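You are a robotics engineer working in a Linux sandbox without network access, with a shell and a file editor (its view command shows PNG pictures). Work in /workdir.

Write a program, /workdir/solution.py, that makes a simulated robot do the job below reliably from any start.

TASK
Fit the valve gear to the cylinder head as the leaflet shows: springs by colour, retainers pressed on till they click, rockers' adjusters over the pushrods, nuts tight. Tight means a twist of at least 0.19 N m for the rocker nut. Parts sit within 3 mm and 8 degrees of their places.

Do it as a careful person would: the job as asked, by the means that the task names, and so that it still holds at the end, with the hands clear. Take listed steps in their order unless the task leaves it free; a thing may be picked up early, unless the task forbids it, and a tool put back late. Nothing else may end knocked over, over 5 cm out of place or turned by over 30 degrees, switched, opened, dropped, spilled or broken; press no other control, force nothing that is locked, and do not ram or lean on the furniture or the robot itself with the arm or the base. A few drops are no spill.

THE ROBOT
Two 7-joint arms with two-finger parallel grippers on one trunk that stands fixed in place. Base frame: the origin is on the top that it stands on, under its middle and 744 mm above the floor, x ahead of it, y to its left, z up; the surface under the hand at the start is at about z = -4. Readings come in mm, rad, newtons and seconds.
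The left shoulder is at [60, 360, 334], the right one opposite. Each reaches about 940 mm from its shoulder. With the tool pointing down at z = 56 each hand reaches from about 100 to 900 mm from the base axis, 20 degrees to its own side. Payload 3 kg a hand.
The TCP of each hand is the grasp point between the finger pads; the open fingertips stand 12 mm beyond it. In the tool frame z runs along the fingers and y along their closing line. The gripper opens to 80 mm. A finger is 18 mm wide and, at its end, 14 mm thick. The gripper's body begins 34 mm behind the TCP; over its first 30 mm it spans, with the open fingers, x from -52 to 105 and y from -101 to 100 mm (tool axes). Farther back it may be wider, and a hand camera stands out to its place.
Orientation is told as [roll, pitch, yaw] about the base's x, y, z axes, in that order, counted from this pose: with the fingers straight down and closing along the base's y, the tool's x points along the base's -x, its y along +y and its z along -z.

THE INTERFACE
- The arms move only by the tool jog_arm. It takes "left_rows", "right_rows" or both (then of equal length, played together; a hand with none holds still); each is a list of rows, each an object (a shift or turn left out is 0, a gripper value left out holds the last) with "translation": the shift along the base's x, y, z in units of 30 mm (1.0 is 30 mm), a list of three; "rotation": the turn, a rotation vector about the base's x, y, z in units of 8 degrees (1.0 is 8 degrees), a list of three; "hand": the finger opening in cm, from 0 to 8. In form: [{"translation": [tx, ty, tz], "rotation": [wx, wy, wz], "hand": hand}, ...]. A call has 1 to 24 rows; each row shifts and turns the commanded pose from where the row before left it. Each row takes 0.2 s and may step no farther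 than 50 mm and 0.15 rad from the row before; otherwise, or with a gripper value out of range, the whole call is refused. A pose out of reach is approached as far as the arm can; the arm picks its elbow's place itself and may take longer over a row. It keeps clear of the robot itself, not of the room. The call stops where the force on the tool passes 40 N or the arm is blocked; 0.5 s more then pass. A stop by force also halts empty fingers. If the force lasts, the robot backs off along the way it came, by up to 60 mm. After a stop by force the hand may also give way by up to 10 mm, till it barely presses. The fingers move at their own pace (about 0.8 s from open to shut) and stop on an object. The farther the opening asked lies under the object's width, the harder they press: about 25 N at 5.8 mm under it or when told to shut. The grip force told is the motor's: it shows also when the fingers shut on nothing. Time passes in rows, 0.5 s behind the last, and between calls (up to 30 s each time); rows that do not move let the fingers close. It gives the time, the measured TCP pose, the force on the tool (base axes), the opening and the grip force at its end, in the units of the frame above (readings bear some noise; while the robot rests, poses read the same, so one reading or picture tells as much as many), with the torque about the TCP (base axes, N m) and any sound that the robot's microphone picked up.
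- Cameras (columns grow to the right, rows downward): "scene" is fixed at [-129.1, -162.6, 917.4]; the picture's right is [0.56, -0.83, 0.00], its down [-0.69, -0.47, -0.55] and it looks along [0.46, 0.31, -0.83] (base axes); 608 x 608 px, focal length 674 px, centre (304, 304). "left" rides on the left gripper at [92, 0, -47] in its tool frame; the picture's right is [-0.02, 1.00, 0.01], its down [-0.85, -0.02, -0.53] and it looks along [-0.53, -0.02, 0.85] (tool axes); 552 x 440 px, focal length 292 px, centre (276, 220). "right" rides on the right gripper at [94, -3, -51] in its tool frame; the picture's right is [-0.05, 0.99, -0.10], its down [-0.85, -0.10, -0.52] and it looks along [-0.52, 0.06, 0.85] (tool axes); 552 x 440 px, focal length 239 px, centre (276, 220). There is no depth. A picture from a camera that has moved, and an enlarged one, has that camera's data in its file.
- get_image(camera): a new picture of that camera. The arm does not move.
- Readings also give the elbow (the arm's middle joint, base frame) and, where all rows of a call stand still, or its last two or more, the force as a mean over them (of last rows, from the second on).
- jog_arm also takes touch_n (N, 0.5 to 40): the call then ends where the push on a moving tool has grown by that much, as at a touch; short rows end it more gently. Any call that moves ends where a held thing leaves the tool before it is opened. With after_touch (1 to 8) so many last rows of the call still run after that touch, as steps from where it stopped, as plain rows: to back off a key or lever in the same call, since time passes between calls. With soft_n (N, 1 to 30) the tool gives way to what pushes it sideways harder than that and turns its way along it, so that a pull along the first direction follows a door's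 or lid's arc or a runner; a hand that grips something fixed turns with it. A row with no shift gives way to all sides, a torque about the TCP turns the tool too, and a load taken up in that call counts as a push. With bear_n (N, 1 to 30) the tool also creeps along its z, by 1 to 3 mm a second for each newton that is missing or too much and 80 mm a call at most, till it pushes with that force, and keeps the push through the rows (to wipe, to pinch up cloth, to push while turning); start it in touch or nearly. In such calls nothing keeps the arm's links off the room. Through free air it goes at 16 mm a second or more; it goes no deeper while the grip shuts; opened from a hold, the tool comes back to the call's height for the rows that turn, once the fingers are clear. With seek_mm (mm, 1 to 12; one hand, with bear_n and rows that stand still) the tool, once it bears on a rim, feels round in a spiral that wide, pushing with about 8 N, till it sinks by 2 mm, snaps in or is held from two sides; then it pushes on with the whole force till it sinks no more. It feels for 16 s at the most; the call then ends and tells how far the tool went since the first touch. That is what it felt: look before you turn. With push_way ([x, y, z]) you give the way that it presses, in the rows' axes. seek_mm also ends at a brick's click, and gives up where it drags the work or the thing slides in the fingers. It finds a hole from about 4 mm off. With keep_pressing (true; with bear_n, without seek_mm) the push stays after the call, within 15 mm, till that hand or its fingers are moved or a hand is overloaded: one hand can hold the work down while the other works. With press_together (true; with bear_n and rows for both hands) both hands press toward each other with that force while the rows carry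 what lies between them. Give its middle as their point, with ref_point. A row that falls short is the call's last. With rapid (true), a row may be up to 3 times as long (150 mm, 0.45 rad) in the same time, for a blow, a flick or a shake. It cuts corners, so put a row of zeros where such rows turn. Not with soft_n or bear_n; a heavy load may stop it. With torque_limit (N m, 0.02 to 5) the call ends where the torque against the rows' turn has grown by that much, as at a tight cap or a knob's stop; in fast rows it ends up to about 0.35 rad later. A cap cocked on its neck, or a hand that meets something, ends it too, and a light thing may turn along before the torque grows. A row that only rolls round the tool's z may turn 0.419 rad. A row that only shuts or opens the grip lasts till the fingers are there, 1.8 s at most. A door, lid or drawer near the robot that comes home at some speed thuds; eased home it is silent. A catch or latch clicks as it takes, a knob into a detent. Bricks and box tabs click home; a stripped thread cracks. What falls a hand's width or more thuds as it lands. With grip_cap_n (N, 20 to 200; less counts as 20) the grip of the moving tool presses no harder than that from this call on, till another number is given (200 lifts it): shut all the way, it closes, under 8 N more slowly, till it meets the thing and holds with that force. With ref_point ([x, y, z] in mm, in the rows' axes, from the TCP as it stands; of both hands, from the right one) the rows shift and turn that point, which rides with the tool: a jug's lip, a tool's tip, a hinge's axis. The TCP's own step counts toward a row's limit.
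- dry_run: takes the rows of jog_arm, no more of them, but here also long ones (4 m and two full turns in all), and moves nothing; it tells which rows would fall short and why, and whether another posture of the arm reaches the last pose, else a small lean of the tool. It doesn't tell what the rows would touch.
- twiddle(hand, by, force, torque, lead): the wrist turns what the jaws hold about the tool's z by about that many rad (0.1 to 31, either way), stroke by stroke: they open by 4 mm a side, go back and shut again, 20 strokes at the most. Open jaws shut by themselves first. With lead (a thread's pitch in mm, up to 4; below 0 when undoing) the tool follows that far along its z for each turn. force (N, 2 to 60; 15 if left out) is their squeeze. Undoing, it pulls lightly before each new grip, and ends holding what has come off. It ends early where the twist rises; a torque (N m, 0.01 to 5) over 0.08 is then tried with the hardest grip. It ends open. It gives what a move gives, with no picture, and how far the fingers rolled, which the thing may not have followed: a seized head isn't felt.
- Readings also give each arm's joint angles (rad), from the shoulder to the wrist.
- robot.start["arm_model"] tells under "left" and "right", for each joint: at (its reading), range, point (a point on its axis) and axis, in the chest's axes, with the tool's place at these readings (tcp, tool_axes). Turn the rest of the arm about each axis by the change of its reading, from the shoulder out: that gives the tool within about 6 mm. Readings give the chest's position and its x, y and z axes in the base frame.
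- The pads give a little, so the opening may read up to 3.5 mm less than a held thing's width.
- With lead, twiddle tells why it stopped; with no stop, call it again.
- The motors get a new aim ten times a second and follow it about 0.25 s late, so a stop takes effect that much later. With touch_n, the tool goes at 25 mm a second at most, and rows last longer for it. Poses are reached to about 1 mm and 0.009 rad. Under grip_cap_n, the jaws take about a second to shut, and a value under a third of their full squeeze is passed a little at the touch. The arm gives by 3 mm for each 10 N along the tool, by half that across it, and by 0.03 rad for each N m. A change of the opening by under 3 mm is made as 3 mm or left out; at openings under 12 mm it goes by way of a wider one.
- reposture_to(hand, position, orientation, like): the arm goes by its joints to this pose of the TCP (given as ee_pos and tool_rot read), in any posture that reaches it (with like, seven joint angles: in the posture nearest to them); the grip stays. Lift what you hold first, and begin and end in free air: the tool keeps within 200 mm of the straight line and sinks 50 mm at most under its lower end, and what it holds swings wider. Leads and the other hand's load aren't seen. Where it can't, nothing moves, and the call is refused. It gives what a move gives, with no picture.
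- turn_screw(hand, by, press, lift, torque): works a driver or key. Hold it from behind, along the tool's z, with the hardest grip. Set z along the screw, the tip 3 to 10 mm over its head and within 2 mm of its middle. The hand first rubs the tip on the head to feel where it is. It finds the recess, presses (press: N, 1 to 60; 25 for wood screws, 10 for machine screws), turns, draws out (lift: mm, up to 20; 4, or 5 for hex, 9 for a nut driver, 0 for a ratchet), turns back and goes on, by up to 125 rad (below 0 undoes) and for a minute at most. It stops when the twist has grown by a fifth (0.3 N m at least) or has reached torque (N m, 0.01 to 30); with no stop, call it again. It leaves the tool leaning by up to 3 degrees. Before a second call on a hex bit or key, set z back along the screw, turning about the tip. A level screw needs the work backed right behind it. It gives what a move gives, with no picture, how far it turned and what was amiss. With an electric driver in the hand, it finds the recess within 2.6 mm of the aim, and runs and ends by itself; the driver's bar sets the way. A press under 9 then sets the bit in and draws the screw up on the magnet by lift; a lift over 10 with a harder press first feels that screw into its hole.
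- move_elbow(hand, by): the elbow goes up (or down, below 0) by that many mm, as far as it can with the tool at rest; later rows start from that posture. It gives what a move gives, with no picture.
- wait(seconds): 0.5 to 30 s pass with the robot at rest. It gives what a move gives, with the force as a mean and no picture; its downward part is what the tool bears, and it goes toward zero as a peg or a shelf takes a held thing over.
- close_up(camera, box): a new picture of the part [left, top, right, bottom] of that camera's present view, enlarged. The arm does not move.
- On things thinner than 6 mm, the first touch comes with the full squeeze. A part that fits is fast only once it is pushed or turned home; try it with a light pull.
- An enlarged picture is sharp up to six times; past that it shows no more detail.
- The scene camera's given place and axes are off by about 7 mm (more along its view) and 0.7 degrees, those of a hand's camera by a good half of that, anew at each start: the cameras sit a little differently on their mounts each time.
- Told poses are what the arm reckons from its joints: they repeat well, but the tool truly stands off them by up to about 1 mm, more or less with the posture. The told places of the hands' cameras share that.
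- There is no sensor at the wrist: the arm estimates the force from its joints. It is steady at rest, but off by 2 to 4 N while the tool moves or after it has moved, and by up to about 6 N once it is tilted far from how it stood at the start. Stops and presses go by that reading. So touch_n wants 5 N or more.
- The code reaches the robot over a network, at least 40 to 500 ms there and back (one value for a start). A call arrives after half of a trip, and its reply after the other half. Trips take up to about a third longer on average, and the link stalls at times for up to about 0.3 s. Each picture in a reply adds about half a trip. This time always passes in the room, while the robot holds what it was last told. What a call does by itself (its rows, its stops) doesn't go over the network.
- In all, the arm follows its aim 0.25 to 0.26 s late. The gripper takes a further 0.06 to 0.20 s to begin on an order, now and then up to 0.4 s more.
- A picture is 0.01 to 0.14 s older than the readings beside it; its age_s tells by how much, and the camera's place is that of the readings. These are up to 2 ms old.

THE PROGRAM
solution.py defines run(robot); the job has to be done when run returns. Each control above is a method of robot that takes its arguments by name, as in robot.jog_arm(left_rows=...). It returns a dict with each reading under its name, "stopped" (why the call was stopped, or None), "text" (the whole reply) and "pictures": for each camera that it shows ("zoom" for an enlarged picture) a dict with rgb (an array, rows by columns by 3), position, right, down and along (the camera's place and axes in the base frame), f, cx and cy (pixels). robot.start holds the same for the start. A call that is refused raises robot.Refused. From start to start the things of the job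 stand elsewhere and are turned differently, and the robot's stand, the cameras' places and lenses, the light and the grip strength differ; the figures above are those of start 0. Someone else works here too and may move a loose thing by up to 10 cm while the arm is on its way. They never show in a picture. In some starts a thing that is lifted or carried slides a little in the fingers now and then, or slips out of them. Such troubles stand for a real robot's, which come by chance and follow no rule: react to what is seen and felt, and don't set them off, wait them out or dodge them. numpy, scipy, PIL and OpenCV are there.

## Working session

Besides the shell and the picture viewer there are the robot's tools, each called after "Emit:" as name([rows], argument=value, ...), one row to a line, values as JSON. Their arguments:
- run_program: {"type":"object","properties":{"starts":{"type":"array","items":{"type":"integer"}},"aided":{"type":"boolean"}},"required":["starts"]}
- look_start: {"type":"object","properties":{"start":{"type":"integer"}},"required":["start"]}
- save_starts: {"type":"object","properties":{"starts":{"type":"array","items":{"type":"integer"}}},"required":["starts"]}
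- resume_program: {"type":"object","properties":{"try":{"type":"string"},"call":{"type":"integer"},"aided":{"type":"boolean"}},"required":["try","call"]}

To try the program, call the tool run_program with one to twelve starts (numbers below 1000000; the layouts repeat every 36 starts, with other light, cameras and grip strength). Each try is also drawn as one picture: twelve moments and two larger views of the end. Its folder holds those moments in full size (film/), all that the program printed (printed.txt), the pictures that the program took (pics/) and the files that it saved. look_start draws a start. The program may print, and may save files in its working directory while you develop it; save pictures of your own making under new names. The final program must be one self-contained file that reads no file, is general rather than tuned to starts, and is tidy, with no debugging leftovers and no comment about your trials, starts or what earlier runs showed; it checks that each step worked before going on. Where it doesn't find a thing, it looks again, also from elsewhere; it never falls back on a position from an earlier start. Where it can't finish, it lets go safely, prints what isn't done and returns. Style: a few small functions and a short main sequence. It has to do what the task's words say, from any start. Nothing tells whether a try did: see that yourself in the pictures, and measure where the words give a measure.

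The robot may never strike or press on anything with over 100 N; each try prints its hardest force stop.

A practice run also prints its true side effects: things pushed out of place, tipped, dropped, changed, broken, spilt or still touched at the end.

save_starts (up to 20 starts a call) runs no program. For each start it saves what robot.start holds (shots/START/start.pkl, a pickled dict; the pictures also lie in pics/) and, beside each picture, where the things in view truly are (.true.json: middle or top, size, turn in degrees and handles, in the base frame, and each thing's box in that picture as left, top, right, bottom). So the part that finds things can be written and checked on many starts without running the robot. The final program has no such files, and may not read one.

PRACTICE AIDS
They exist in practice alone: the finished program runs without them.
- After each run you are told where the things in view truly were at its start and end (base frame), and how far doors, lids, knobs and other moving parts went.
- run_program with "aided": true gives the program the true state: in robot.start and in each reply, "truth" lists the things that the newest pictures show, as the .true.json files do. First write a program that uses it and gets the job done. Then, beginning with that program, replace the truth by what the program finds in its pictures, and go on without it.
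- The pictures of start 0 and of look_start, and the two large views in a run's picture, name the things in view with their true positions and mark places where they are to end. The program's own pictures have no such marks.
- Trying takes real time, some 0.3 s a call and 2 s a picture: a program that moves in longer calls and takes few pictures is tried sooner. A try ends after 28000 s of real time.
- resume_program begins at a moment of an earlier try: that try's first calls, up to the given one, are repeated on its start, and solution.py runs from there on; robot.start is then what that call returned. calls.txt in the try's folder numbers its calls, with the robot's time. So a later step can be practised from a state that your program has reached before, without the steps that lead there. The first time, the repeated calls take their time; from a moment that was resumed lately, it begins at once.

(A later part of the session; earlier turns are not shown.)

Emit:
run_program(starts=[0,4,5,6,7,8,9,12,14,15,16,17], aided=true)

```text
start 0: the program ran to its end; ended at 66 s after 39 calls; force stops 0; side effects: none; picture: runs/010_start0/film.png
truly, at the start (base frame, mm): cylinder head middle [304.0, 198.0, 62.0], turned -93.0 degrees; red valve spring middle [343.0, 437.0, 23.0], turned 136.0 degrees; pushrod middle [428.0, 375.0, 44.0], turned -155.0 degrees; rocker arm middle [433.0, 14.0, 18.0], turned -5.0 degrees; blue valve spring middle [345.0, 577.0, 23.0], turned 102.0 degrees; pushrod middle [421.0, 421.0, 44.0], turned -40.0 degrees; rocker arm middle [288.0, -111.0, 18.0], turned 70.0 degrees; blue valve spring middle [356.0, 405.0, 23.0], turned 26.0 degrees; pushrod middle [413.0, 467.0, 44.0], turned 107.0 degrees; rocker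 arm middle [198.0, 44.0, 18.0], turned -38.0 degrees; red valve spring middle [367.0, 471.0, 23.0], turned -150.0 degrees; pushrod middle [406.0, 513.0, 44.0], turned 33.0 degrees; rocker arm middle [412.0, -168.0, 18.0], turned -144.0 degrees; spring retainer middle [344.0, 631.0, 0.0], turned -122.0 degrees; rocker nut middle [255.0, 49.0, 16.0], turned -142.0 degrees; spring retainer middle [288.0, 494.0, 12.0], turned -97.0 degrees
truly, at the end (base frame, mm): cylinder head middle [304.0, 198.0, 62.0], turned -93.0 degrees; red valve spring middle [343.0, 437.0, 23.0], turned 136.0 degrees; pushrod middle [428.0, 375.0, 44.0], turned -155.0 degrees; rocker arm middle [433.0, 14.0, 18.0], turned -5.0 degrees; blue valve spring middle [345.0, 577.0, 23.0], turned 102.0 degrees; rocker arm middle [288.0, -111.0, 18.0], turned 70.0 degrees; blue valve spring middle [356.0, 405.0, 23.0], turned 26.0 degrees; pushrod middle [413.0, 467.0, 44.0], turned 107.0 degrees; rocker arm middle [198.0, 44.0, 18.0], turned -38.0 degrees; red valve spring middle [367.0, 471.0, 23.0], turned -150.0 degrees; pushrod middle [406.0, 513.0, 44.0], turned 33.0 degrees; rocker arm middle [412.0, -168.0, 18.0], turned -144.0 degrees; spring retainer middle [344.0, 631.0, 0.0], turned -122.0 degrees; rocker nut middle [255.0, 49.0, 16.0], turned -142.0 degrees; spring retainer middle [288.0, 494.0, 12.0], turned -97.0 degrees; rocker nut middle [262.0, 3.0, 16.0], turned 47.0 degrees

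start 4: the program ran to its end; ended at 54 s after 39 calls; force stops 0; side effects: none; picture: runs/010_start4/film.png
truly, at the start (base frame, mm): cylinder head middle [293.0, 71.0, 65.0], turned -91.0 degrees; red valve spring middle [371.0, 294.0, 25.0], turned 93.0 degrees; pushrod middle [426.0, 372.0, 47.0], turned 158.0 degrees; rocker arm middle [426.0, 15.0, 20.0], turned -46.0 degrees; blue valve spring middle [342.0, 427.0, 25.0], turned -131.0 degrees; pushrod middle [426.0, 323.0, 47.0], turned -129.0 degrees; rocker arm middle [388.0, -172.0, 20.0], turned 113.0 degrees; blue valve spring middle [347.0, 228.0, 25.0], turned -13.0 degrees; pushrod middle [427.0, 274.0, 47.0], turned -3.0 degrees; rocker arm middle [177.0, -234.0, 8.0], turned 6.0 degrees; red valve spring middle [341.0, 333.0, 25.0], turned -156.0 degrees; pushrod middle [428.0, 225.0, 47.0], turned 107.0 degrees; rocker arm middle [349.0, -351.0, 8.0], turned -67.0 degrees; spring retainer middle [250.0, 520.0, 2.0], turned -10.0 degrees; rocker nut middle [214.0, -73.0, 17.0], turned 103.0 degrees; spring retainer middle [269.0, 374.0, 13.0], turned 41.0 degrees
truly, at the end (base frame, mm): cylinder head middle [293.0, 71.0, 65.0], turned -91.0 degrees; red valve spring middle [371.0, 294.0, 25.0], turned 93.0 degrees; pushrod middle [426.0, 372.0, 47.0], turned 158.0 degrees; rocker arm middle [426.0, 15.0, 20.0], turned -46.0 degrees; blue valve spring middle [342.0, 427.0, 25.0], turned -131.0 degrees; pushrod middle [426.0, 323.0, 47.0], turned -129.0 degrees; rocker arm middle [388.0, -172.0, 20.0], turned 113.0 degrees; blue valve spring middle [347.0, 228.0, 25.0], turned -13.0 degrees; pushrod middle [427.0, 274.0, 47.0], turned -3.0 degrees; rocker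 arm middle [177.0, -234.0, 8.0], turned 6.0 degrees; red valve spring middle [341.0, 333.0, 25.0], turned -156.0 degrees; pushrod middle [428.0, 225.0, 47.0], turned 107.0 degrees; rocker arm middle [349.0, -351.0, 8.0], turned -67.0 degrees; spring retainer middle [250.0, 520.0, 2.0], turned -10.0 degrees; rocker nut middle [214.0, -73.0, 17.0], turned 103.0 degrees; spring retainer middle [269.0, 374.0, 13.0], turned 41.0 degrees

start 5: the program ran to its end; ended at 58 s after 39 calls; force stops 0; side effects: none; picture: runs/010_start5/film.png
truly, at the start (base frame, mm): cylinder head middle [341.0, 120.0, 71.0], turned -102.0 degrees; red valve spring middle [437.0, 381.0, 27.0], turned -4.0 degrees; pushrod middle [483.0, 261.0, 51.0], turned -35.0 degrees; rocker arm middle [165.0, -100.0, 11.0], turned 121.0 degrees; blue valve spring middle [434.0, 281.0, 27.0], turned -123.0 degrees; pushrod middle [493.0, 314.0, 51.0], turned -165.0 degrees; rocker arm middle [449.0, -9.0, 21.0], turned 170.0 degrees; blue valve spring middle [390.0, 367.0, 27.0], turned 65.0 degrees; pushrod middle [502.0, 367.0, 51.0], turned -135.0 degrees; rocker arm middle [226.0, -283.0, 10.0], turned 67.0 degrees; red valve spring middle [458.0, 447.0, 27.0], turned 35.0 degrees; pushrod middle [511.0, 420.0, 51.0], turned -18.0 degrees; rocker arm middle [347.0, -275.0, 21.0], turned 23.0 degrees; spring retainer middle [361.0, 485.0, 14.0], turned -86.0 degrees; rocker nut middle [218.0, -73.0, 19.0], turned -115.0 degrees; spring retainer middle [378.0, 414.0, 14.0], turned -88.0 degrees
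truly, at the end (base frame, mm): cylinder head middle [341.0, 120.0, 71.0], turned -102.0 degrees; red valve spring middle [437.0, 381.0, 27.0], turned -4.0 degrees; pushrod middle [483.0, 261.0, 51.0], turned -35.0 degrees; rocker arm middle [165.0, -100.0, 11.0], turned 121.0 degrees; blue valve spring middle [434.0, 281.0, 27.0], turned -123.0 degrees; rocker arm middle [449.0, -9.0, 21.0], turned 170.0 degrees; blue valve spring middle [390.0, 367.0, 27.0], turned 65.0 degrees; rocker arm middle [226.0, -283.0, 10.0], turned 67.0 degrees; red valve spring middle [458.0, 447.0, 27.0], turned 35.0 degrees; rocker arm middle [347.0, -275.0, 21.0], turned 23.0 degrees; spring retainer middle [361.0, 485.0, 14.0], turned -86.0 degrees; rocker nut middle [218.0, -73.0, 19.0], turned -115.0 degrees; spring retainer middle [378.0, 414.0, 14.0], turned -88.0 degrees; rocker nut middle [240.0, -125.0, 19.0], turned -123.0 degrees; spring retainer middle [318.0, 386.0, 14.0], turned -125.0 degrees; rocker nut middle [222.0, -168.0, 19.0], turned -114.0 degrees

start 6: the program ran to its end; ended at 59 s after 39 calls; force stops 0; side effects: none; picture: runs/010_start6/film.png
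truly, at the start (base frame, mm): cylinder head middle [283.0, -123.0, 70.0], turned -76.0 degrees; red valve spring middle [240.0, 240.0, 26.0], turned 5.0 degrees; pushrod middle [321.0, 103.0, 50.0], turned -27.0 degrees; rocker arm middle [397.0, -329.0, 20.0], turned -116.0 degrees; blue valve spring middle [252.0, 116.0, 26.0], turned -137.0 degrees; pushrod middle [322.0, 157.0, 50.0], turned -64.0 degrees; rocker arm middle [531.0, -345.0, 10.0], turned -56.0 degrees; blue valve spring middle [364.0, 1.0, 26.0], turned -136.0 degrees; pushrod middle [323.0, 211.0, 50.0], turned 51.0 degrees; rocker arm middle [423.0, -391.0, 20.0], turned 100.0 degrees; red valve spring middle [259.0, 161.0, 26.0], turned 103.0 degrees; pushrod middle [324.0, 265.0, 50.0], turned 165.0 degrees; rocker arm middle [511.0, -430.0, 20.0], turned 95.0 degrees; spring retainer middle [119.0, 142.0, 12.0], turned -115.0 degrees; rocker nut middle [267.0, -292.0, 17.0], turned 59.0 degrees; spring retainer middle [189.0, 154.0, 12.0], turned -129.0 degrees
truly, at the end (base frame, mm): cylinder head middle [283.0, -123.0, 70.0], turned -76.0 degrees; red valve spring middle [240.0, 240.0, 26.0], turned 5.0 degrees; pushrod middle [321.0, 103.0, 50.0], turned -27.0 degrees; rocker arm middle [397.0, -329.0, 20.0], turned -116.0 degrees; blue valve spring middle [252.0, 116.0, 26.0], turned -137.0 degrees; pushrod middle [322.0, 157.0, 50.0], turned -64.0 degrees; blue valve spring middle [364.0, 1.0, 26.0], turned -136.0 degrees; pushrod middle [323.0, 211.0, 50.0], turned 51.0 degrees; red valve spring middle [259.0, 161.0, 26.0], turned 103.0 degrees; pushrod middle [324.0, 265.0, 50.0], turned 165.0 degrees; spring retainer middle [119.0, 142.0, 12.0], turned -115.0 degrees;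 rocker nut middle [267.0, -292.0, 17.0], turned 59.0 degrees; spring retainer middle [189.0, 154.0, 12.0], turned -129.0 degrees; rocker nut middle [340.0, -338.0, 17.0], turned -67.0 degrees; spring retainer middle [205.0, 88.0, 12.0], turned 58.0 degrees; rocker nut middle [383.0, -462.0, 17.0], turned -34.0 degrees

start 7: the program ran to its end; ended at 59 s after 39 calls; force stops 0; side effects: none; picture: runs/010_start7/film.png
truly, at the start (base frame, mm): cylinder head middle [327.0, 217.0, 63.0], turned -94.0 degrees; red valve spring middle [344.0, 359.0, 25.0], turned 169.0 degrees; pushrod middle [425.0, 404.0, 45.0], turned -17.0 degrees; rocker arm middle [470.0, 157.0, 20.0], turned 0.0 degrees; blue valve spring middle [345.0, 547.0, 25.0], turned 157.0 degrees; pushrod middle [431.0, 450.0, 45.0], turned -4.0 degrees; rocker arm middle [200.0, 67.0, 8.0], turned -1.0 degrees; blue valve spring middle [325.0, 463.0, 25.0], turned -153.0 degrees; pushrod middle [438.0, 496.0, 45.0], turned 86.0 degrees; rocker arm middle [213.0, -86.0, 12.0], turned 23.0 degrees; red valve spring middle [385.0, 463.0, 25.0], turned -176.0 degrees; pushrod middle [445.0, 542.0, 45.0], turned 155.0 degrees; rocker arm middle [377.0, -101.0, 20.0], turned -88.0 degrees; spring retainer middle [150.0, 524.0, 1.0], turned 78.0 degrees; rocker nut middle [312.0, 56.0, 18.0], turned 148.0 degrees; spring retainer middle [285.0, 479.0, 13.0], turned -128.0 degrees
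truly, at the end (base frame, mm): cylinder head middle [327.0, 217.0, 63.0], turned -94.0 degrees; red valve spring middle [344.0, 359.0, 25.0], turned 169.0 degrees; pushrod middle [425.0, 404.0, 45.0], turned -17.0 degrees; rocker arm middle [470.0, 157.0, 20.0], turned 0.0 degrees; blue valve spring middle [345.0, 547.0, 25.0], turned 157.0 degrees; pushrod middle [431.0, 450.0, 45.0], turned -4.0 degrees; rocker arm middle [200.0, 67.0, 8.0], turned -1.0 degrees; blue valve spring middle [325.0, 463.0, 25.0], turned -153.0 degrees; rocker arm middle [213.0, -86.0, 12.0], turned 23.0 degrees; red valve spring middle [385.0, 463.0, 25.0], turned -176.0 degrees; pushrod middle [445.0, 542.0, 45.0], turned 155.0 degrees; rocker arm middle [377.0, -101.0, 20.0], turned -88.0 degrees; spring retainer middle [150.0, 524.0, 1.0], turned 78.0 degrees; rocker nut middle [312.0, 56.0, 18.0], turned 148.0 degrees; spring retainer middle [285.0, 479.0, 13.0], turned -128.0 degrees; rocker nut middle [327.0, 15.0, 18.0], turned 127.0 degrees

start 8: the program ran to its end; ended at 62 s after 39 calls; force stops 0; side effects: none; picture: runs/010_start8/film.png
truly, at the start (base frame, mm): cylinder head middle [296.0, 40.0, 73.0], turned -94.0 degrees; red valve spring middle [373.0, 228.0, 29.0], turned 178.0 degrees; pushrod middle [454.0, 223.0, 53.0], turned -38.0 degrees; rocker arm middle [195.0, -22.0, 24.0], turned 143.0 degrees; blue valve spring middle [354.0, 302.0, 29.0], turned -22.0 degrees; pushrod middle [445.0, 275.0, 53.0], turned -170.0 degrees; rocker arm middle [179.0, -237.0, 24.0], turned -57.0 degrees; blue valve spring middle [345.0, 256.0, 29.0], turned 148.0 degrees; pushrod middle [437.0, 328.0, 53.0], turned -89.0 degrees; rocker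 arm middle [367.0, -150.0, 24.0], turned -106.0 degrees; red valve spring middle [350.0, 393.0, 29.0], turned -143.0 degrees; pushrod middle [428.0, 380.0, 53.0], turned 154.0 degrees; rocker arm middle [336.0, -342.0, 24.0], turned -177.0 degrees; spring retainer middle [272.0, 395.0, 16.0], turned -16.0 degrees; rocker nut middle [199.0, -85.0, 21.0], turned 38.0 degrees; spring retainer middle [289.0, 343.0, 16.0], turned 165.0 degrees
truly, at the end (base frame, mm): cylinder head middle [296.0, 40.0, 73.0], turned -94.0 degrees; red valve spring middle [373.0, 228.0, 29.0], turned 178.0 degrees; pushrod middle [454.0, 223.0, 53.0], turned -38.0 degrees; rocker arm middle [195.0, -22.0, 24.0], turned 143.0 degrees; blue valve spring middle [354.0, 302.0, 29.0], turned -22.0 degrees; pushrod middle [445.0, 275.0, 53.0], turned -170.0 degrees; rocker arm middle [179.0, -237.0, 24.0], turned -57.0 degrees; blue valve spring middle [345.0, 256.0, 29.0], turned 148.0 degrees; pushrod middle [437.0, 328.0, 53.0], turned -89.0 degrees; rocker arm middle [367.0, -150.0, 24.0], turned -106.0 degrees; red valve spring middle [350.0, 393.0, 29.0], turned -143.0 degrees; pushrod middle [428.0, 380.0, 53.0], turned 154.0 degrees; rocker arm middle [336.0, -342.0, 24.0], turned -177.0 degrees; spring retainer middle [272.0, 395.0, 16.0], turned -16.0 degrees; rocker nut middle [199.0, -85.0, 21.0], turned 38.0 degrees; spring retainer middle [289.0, 343.0, 16.0], turned 165.0 degrees

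start 9: the program ran to its end; ended at 58 s after 39 calls; force stops 0; side effects: none; picture: runs/010_start9/film.png
truly, at the start (base frame, mm): cylinder head middle [308.0, -119.0, 69.0], turned -80.0 degrees; red valve spring middle [296.0, 116.0, 25.0], turned 48.0 degrees; pushrod middle [394.0, 94.0, 48.0], turned 68.0 degrees; rocker arm middle [430.0, -158.0, 19.0], turned 169.0 degrees; blue valve spring middle [287.0, 241.0, 25.0], turned 139.0 degrees; pushrod middle [374.0, 143.0, 48.0], turned 78.0 degrees; rocker arm middle [239.0, -453.0, 6.0], turned 69.0 degrees; blue valve spring middle [300.0, 174.0, 25.0], turned -23.0 degrees; pushrod middle [355.0, 193.0, 48.0], turned -137.0 degrees; rocker arm middle [487.0, -432.0, 19.0], turned -103.0 degrees; red valve spring middle [314.0, 55.0, 25.0], turned 69.0 degrees; pushrod middle [336.0, 242.0, 48.0], turned 51.0 degrees; rocker arm middle [506.0, -367.0, 19.0], turned 31.0 degrees; rocker nut middle [319.0, -299.0, 17.0], turned 71.0 degrees; rocker nut middle [257.0, -301.0, 17.0], turned 168.0 degrees; rocker nut middle [375.0, -429.0, 17.0], turned -55.0 degrees
truly, at the end (base frame, mm): cylinder head middle [308.0, -119.0, 69.0], turned -80.0 degrees; red valve spring middle [296.0, 116.0, 25.0], turned 48.0 degrees; pushrod middle [394.0, 94.0, 48.0], turned 68.0 degrees; rocker arm middle [430.0, -158.0, 19.0], turned 169.0 degrees; blue valve spring middle [287.0, 241.0, 25.0], turned 139.0 degrees; pushrod middle [374.0, 143.0, 48.0], turned 78.0 degrees; rocker arm middle [239.0, -453.0, 6.0], turned 69.0 degrees; blue valve spring middle [300.0, 174.0, 25.0], turned -23.0 degrees; rocker arm middle [487.0, -432.0, 19.0], turned -103.0 degrees; red valve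 spring middle [314.0, 55.0, 25.0], turned 69.0 degrees; pushrod middle [336.0, 242.0, 48.0], turned 51.0 degrees; rocker arm middle [506.0, -367.0, 19.0], turned 31.0 degrees; spring retainer middle [204.0, 220.0, 12.0], turned -104.0 degrees; rocker nut middle [319.0, -299.0, 17.0], turned 71.0 degrees; spring retainer middle [206.0, 162.0, 12.0], turned -135.0 degrees; rocker nut middle [257.0, -301.0, 17.0], turned 168.0 degrees

start 12: the program ran to its end; ended at 64 s after 39 calls; force stops 0; side effects: none; picture: runs/010_start12/film.png
truly, at the start (base frame, mm): cylinder head middle [330.0, 59.0, 61.0], turned -92.0 degrees; red valve spring middle [410.0, 272.0, 20.0], turned -59.0 degrees; pushrod middle [432.0, 216.0, 42.0], turned 4.0 degrees; rocker arm middle [342.0, -162.0, 14.0], turned -14.0 degrees; blue valve spring middle [434.0, 412.0, 20.0], turned -121.0 degrees; pushrod middle [453.0, 262.0, 42.0], turned 167.0 degrees; rocker arm middle [195.0, 21.0, 3.0], turned -164.0 degrees; blue valve spring middle [404.0, 319.0, 20.0], turned -108.0 degrees; pushrod middle [473.0, 309.0, 42.0], turned 83.0 degrees; rocker arm middle [396.0, -238.0, 14.0], turned -121.0 degrees; red valve spring middle [360.0, 219.0, 20.0], turned 148.0 degrees; pushrod middle [494.0, 355.0, 42.0], turned 42.0 degrees; rocker arm middle [157.0, -252.0, 3.0], turned -163.0 degrees; spring retainer middle [332.0, 516.0, -4.0], turned 44.0 degrees; rocker nut middle [227.0, -43.0, 12.0], turned -113.0 degrees; spring retainer middle [283.0, 338.0, 7.0], turned 52.0 degrees
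truly, at the end (base frame, mm): cylinder head middle [330.0, 59.0, 61.0], turned -92.0 degrees; red valve spring middle [410.0, 272.0, 20.0], turned -59.0 degrees; pushrod middle [432.0, 216.0, 42.0], turned 4.0 degrees; rocker arm middle [342.0, -162.0, 14.0], turned -14.0 degrees; blue valve spring middle [434.0, 412.0, 20.0], turned -121.0 degrees; pushrod middle [453.0, 262.0, 42.0], turned 167.0 degrees; rocker arm middle [195.0, 21.0, 3.0], turned -164.0 degrees; blue valve spring middle [404.0, 319.0, 20.0], turned -108.0 degrees; pushrod middle [473.0, 309.0, 42.0], turned 83.0 degrees; rocker arm middle [396.0, -238.0, 14.0], turned -121.0 degrees; red valve spring middle [360.0, 219.0, 20.0], turned 148.0 degrees; pushrod middle [494.0, 355.0, 42.0], turned 42.0 degrees; rocker arm middle [157.0, -252.0, 3.0], turned -163.0 degrees; spring retainer middle [332.0, 516.0, -4.0], turned 44.0 degrees; rocker nut middle [227.0, -43.0, 12.0], turned -113.0 degrees; spring retainer middle [283.0, 338.0, 7.0], turned 52.0 degrees

start 14: the program ran to its end; ended at 61 s after 39 calls; force stops 0; side effects: none; picture: runs/010_start14/film.png
truly, at the start (base frame, mm): cylinder head middle [300.0, 138.0, 67.0], turned -101.0 degrees; red valve spring middle [385.0, 475.0, 27.0], turned 161.0 degrees; pushrod middle [458.0, 459.0, 49.0], turned -48.0 degrees; rocker arm middle [302.0, -106.0, 22.0], turned -40.0 degrees; blue valve spring middle [372.0, 300.0, 27.0], turned -23.0 degrees; pushrod middle [453.0, 411.0, 49.0], turned -38.0 degrees; blue valve spring middle [351.0, 361.0, 27.0], turned 37.0 degrees; pushrod middle [448.0, 362.0, 49.0], turned 87.0 degrees; rocker arm middle [426.0, -169.0, 10.0], turned -180.0 degrees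; red valve spring middle [384.0, 434.0, 27.0], turned 137.0 degrees; pushrod middle [443.0, 314.0, 49.0], turned -77.0 degrees; rocker arm middle [183.0, 10.0, 22.0], turned -90.0 degrees; spring retainer middle [342.0, 485.0, 15.0], turned -115.0 degrees; rocker nut middle [270.0, -43.0, 20.0], turned 57.0 degrees; spring retainer middle [251.0, 451.0, 15.0], turned 106.0 degrees; rocker nut middle [194.0, -57.0, 20.0], turned 73.0 degrees
truly, at the end (base frame, mm): cylinder head middle [300.0, 138.0, 67.0], turned -101.0 degrees; red valve spring middle [385.0, 475.0, 27.0], turned 161.0 degrees; rocker arm middle [302.0, -106.0, 22.0], turned -40.0 degrees; blue valve spring middle [372.0, 300.0, 27.0], turned -23.0 degrees; rocker arm middle [221.0, -250.0, 10.0], turned -126.0 degrees; blue valve spring middle [351.0, 361.0, 27.0], turned 37.0 degrees; rocker arm middle [426.0, -169.0, 10.0], turned -180.0 degrees; red valve spring middle [384.0, 434.0, 27.0], turned 137.0 degrees; pushrod middle [443.0, 314.0, 49.0], turned -77.0 degrees; rocker arm middle [183.0, 10.0, 22.0], turned -90.0 degrees; spring retainer middle [342.0, 485.0, 15.0], turned -115.0 degrees; rocker nut middle [270.0, -43.0, 20.0], turned 57.0 degrees; spring retainer middle [251.0, 451.0, 15.0], turned 106.0 degrees; rocker nut middle [194.0, -57.0, 20.0], turned 73.0 degrees; spring retainer middle [277.0, 374.0, 15.0], turned -164.0 degrees; rocker nut middle [200.0, -186.0, 20.0], turned 87.0 degrees

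start 15: the program ran to its end; ended at 66 s after 39 calls; force stops 0; side effects: none; picture: runs/010_start15/film.png
truly, at the start (base frame, mm): cylinder head middle [318.0, -65.0, 70.0], turned -81.0 degrees; pushrod middle [397.0, 120.0, 50.0], turned -119.0 degrees; rocker arm middle [555.0, -357.0, 8.0], turned 2.0 degrees; blue valve spring middle [311.0, 285.0, 27.0], turned 158.0 degrees; pushrod middle [391.0, 172.0, 50.0], turned 143.0 degrees; rocker arm middle [448.0, -430.0, 21.0], turned 53.0 degrees; blue valve spring middle [343.0, 153.0, 27.0], turned 65.0 degrees; pushrod middle [384.0, 224.0, 50.0], turned 94.0 degrees; rocker arm middle [447.0, -231.0, 21.0], turned -163.0 degrees; red valve spring middle [315.0, 220.0, 27.0], turned 45.0 degrees; pushrod middle [377.0, 276.0, 50.0], turned -81.0 degrees; rocker arm middle [290.0, -355.0, 21.0], turned -13.0 degrees; spring retainer middle [196.0, 288.0, 14.0], turned -155.0 degrees; rocker nut middle [279.0, -277.0, 19.0], turned -160.0 degrees; spring retainer middle [275.0, 192.0, 14.0], turned -17.0 degrees; rocker nut middle [325.0, -277.0, 19.0], turned 35.0 degrees
truly, at the end (base frame, mm): cylinder head middle [318.0, -65.0, 70.0], turned -81.0 degrees; red valve spring middle [321.0, 119.0, 27.0], turned -51.0 degrees; pushrod middle [397.0, 120.0, 50.0], turned -119.0 degrees; rocker arm middle [555.0, -357.0, 8.0], turned 2.0 degrees; blue valve spring middle [311.0, 285.0, 27.0], turned 158.0 degrees; pushrod middle [391.0, 172.0, 50.0], turned 143.0 degrees; rocker arm middle [448.0, -430.0, 21.0], turned 53.0 degrees; blue valve spring middle [343.0, 153.0, 27.0], turned 65.0 degrees; pushrod middle [384.0, 224.0, 50.0], turned 94.0 degrees; rocker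 arm middle [447.0, -231.0, 21.0], turned -163.0 degrees; red valve spring middle [315.0, 220.0, 27.0], turned 45.0 degrees; pushrod middle [377.0, 276.0, 50.0], turned -81.0 degrees; rocker arm middle [290.0, -355.0, 21.0], turned -13.0 degrees; spring retainer middle [196.0, 288.0, 14.0], turned -155.0 degrees; rocker nut middle [279.0, -277.0, 19.0], turned -160.0 degrees; spring retainer middle [275.0, 192.0, 14.0], turned -17.0 degrees

start 16: the program ran to its end; ended at 53 s after 39 calls; force stops 0; side effects: none; picture: runs/010_start16/film.png
truly, at the start (base frame, mm): cylinder head middle [315.0, 89.0, 60.0], turned -85.0 degrees; red valve spring middle [373.0, 292.0, 21.0], turned 163.0 degrees; pushrod middle [423.0, 301.0, 42.0], turned -29.0 degrees; rocker arm middle [196.0, -263.0, 4.0], turned 3.0 degrees; blue valve spring middle [338.0, 337.0, 21.0], turned 63.0 degrees; pushrod middle [430.0, 347.0, 42.0], turned 83.0 degrees; rocker arm middle [427.0, -75.0, 16.0], turned -44.0 degrees; blue valve spring middle [371.0, 374.0, 21.0], turned 23.0 degrees; pushrod middle [438.0, 394.0, 42.0], turned 178.0 degrees; rocker arm middle [503.0, -204.0, 3.0], turned 66.0 degrees; red valve spring middle [317.0, 419.0, 21.0], turned 11.0 degrees; pushrod middle [445.0, 440.0, 42.0], turned 166.0 degrees; rocker arm middle [338.0, -270.0, 16.0], turned 51.0 degrees; rocker nut middle [271.0, -72.0, 14.0], turned -96.0 degrees; spring retainer middle [269.0, 373.0, 9.0], turned 45.0 degrees; rocker nut middle [224.0, -108.0, 14.0], turned -121.0 degrees
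truly, at the end (base frame, mm): cylinder head middle [315.0, 89.0, 60.0], turned -85.0 degrees; red valve spring middle [373.0, 292.0, 21.0], turned 163.0 degrees; pushrod middle [423.0, 301.0, 42.0], turned -29.0 degrees; rocker arm middle [196.0, -263.0, 4.0], turned 3.0 degrees; blue valve spring middle [338.0, 337.0, 21.0], turned 63.0 degrees; pushrod middle [430.0, 347.0, 42.0], turned 83.0 degrees; rocker arm middle [427.0, -75.0, 16.0], turned -44.0 degrees; blue valve spring middle [371.0, 374.0, 21.0], turned 23.0 degrees; pushrod middle [438.0, 394.0, 42.0], turned 178.0 degrees; rocker arm middle [503.0, -204.0, 3.0], turned 66.0 degrees; red valve spring middle [317.0, 419.0, 21.0], turned 11.0 degrees; pushrod middle [445.0, 440.0, 42.0], turned 166.0 degrees; rocker arm middle [338.0, -270.0, 16.0], turned 51.0 degrees; rocker nut middle [271.0, -72.0, 14.0], turned -96.0 degrees; spring retainer middle [269.0, 373.0, 9.0], turned 45.0 degrees; rocker nut middle [224.0, -108.0, 14.0], turned -121.0 degrees

start 17: the program ran to its end; ended at 60 s after 39 calls; force stops 0; side effects: none; picture: runs/010_start17/film.png
truly, at the start (base frame, mm): cylinder head middle [322.0, -172.0, 68.0], turned -73.0 degrees; red valve spring middle [333.0, 2.0, 28.0], turned -57.0 degrees; pushrod middle [397.0, 28.0, 49.0], turned -146.0 degrees; rocker arm middle [511.0, -507.0, 22.0], turned 50.0 degrees; blue valve spring middle [282.0, 139.0, 28.0], turned -8.0 degrees; pushrod middle [387.0, 76.0, 49.0], turned 79.0 degrees; rocker arm middle [427.0, -89.0, 22.0], turned -62.0 degrees; blue valve spring middle [346.0, 46.0, 28.0], turned -52.0 degrees; pushrod middle [376.0, 124.0, 49.0], turned 46.0 degrees; rocker arm middle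 [265.0, -484.0, 13.0], turned -59.0 degrees; red valve spring middle [292.0, 85.0, 28.0], turned 91.0 degrees; pushrod middle [366.0, 172.0, 49.0], turned -142.0 degrees; rocker arm middle [586.0, -526.0, 10.0], turned -45.0 degrees; spring retainer middle [147.0, 199.0, 4.0], turned -2.0 degrees; rocker nut middle [331.0, -362.0, 20.0], turned -118.0 degrees; spring retainer middle [187.0, 86.0, 16.0], turned -37.0 degrees
truly, at the end (base frame, mm): cylinder head middle [322.0, -172.0, 68.0], turned -73.0 degrees; red valve spring middle [333.0, 2.0, 28.0], turned -57.0 degrees; pushrod middle [397.0, 28.0, 49.0], turned -146.0 degrees; blue valve spring middle [282.0, 139.0, 28.0], turned -8.0 degrees; pushrod middle [387.0, 76.0, 49.0], turned 79.0 degrees; rocker arm middle [427.0, -89.0, 22.0], turned -62.0 degrees; blue valve spring middle [346.0, 46.0, 28.0], turned -52.0 degrees; pushrod middle [376.0, 124.0, 49.0], turned 46.0 degrees; rocker arm middle [265.0, -484.0, 13.0], turned -59.0 degrees; red valve spring middle [292.0, 85.0, 28.0], turned 91.0 degrees; spring retainer middle [147.0, 199.0, 4.0], turned -2.0 degrees; rocker nut middle [331.0, -362.0, 20.0], turned -118.0 degrees; spring retainer middle [187.0, 86.0, 16.0], turned -37.0 degrees; rocker nut middle [286.0, -411.0, 20.0], turned -158.0 degrees; spring retainer middle [208.0, 18.0, 16.0], turned 158.0 degrees; rocker nut middle [337.0, -435.0, 20.0], turned -94.0 degrees
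```

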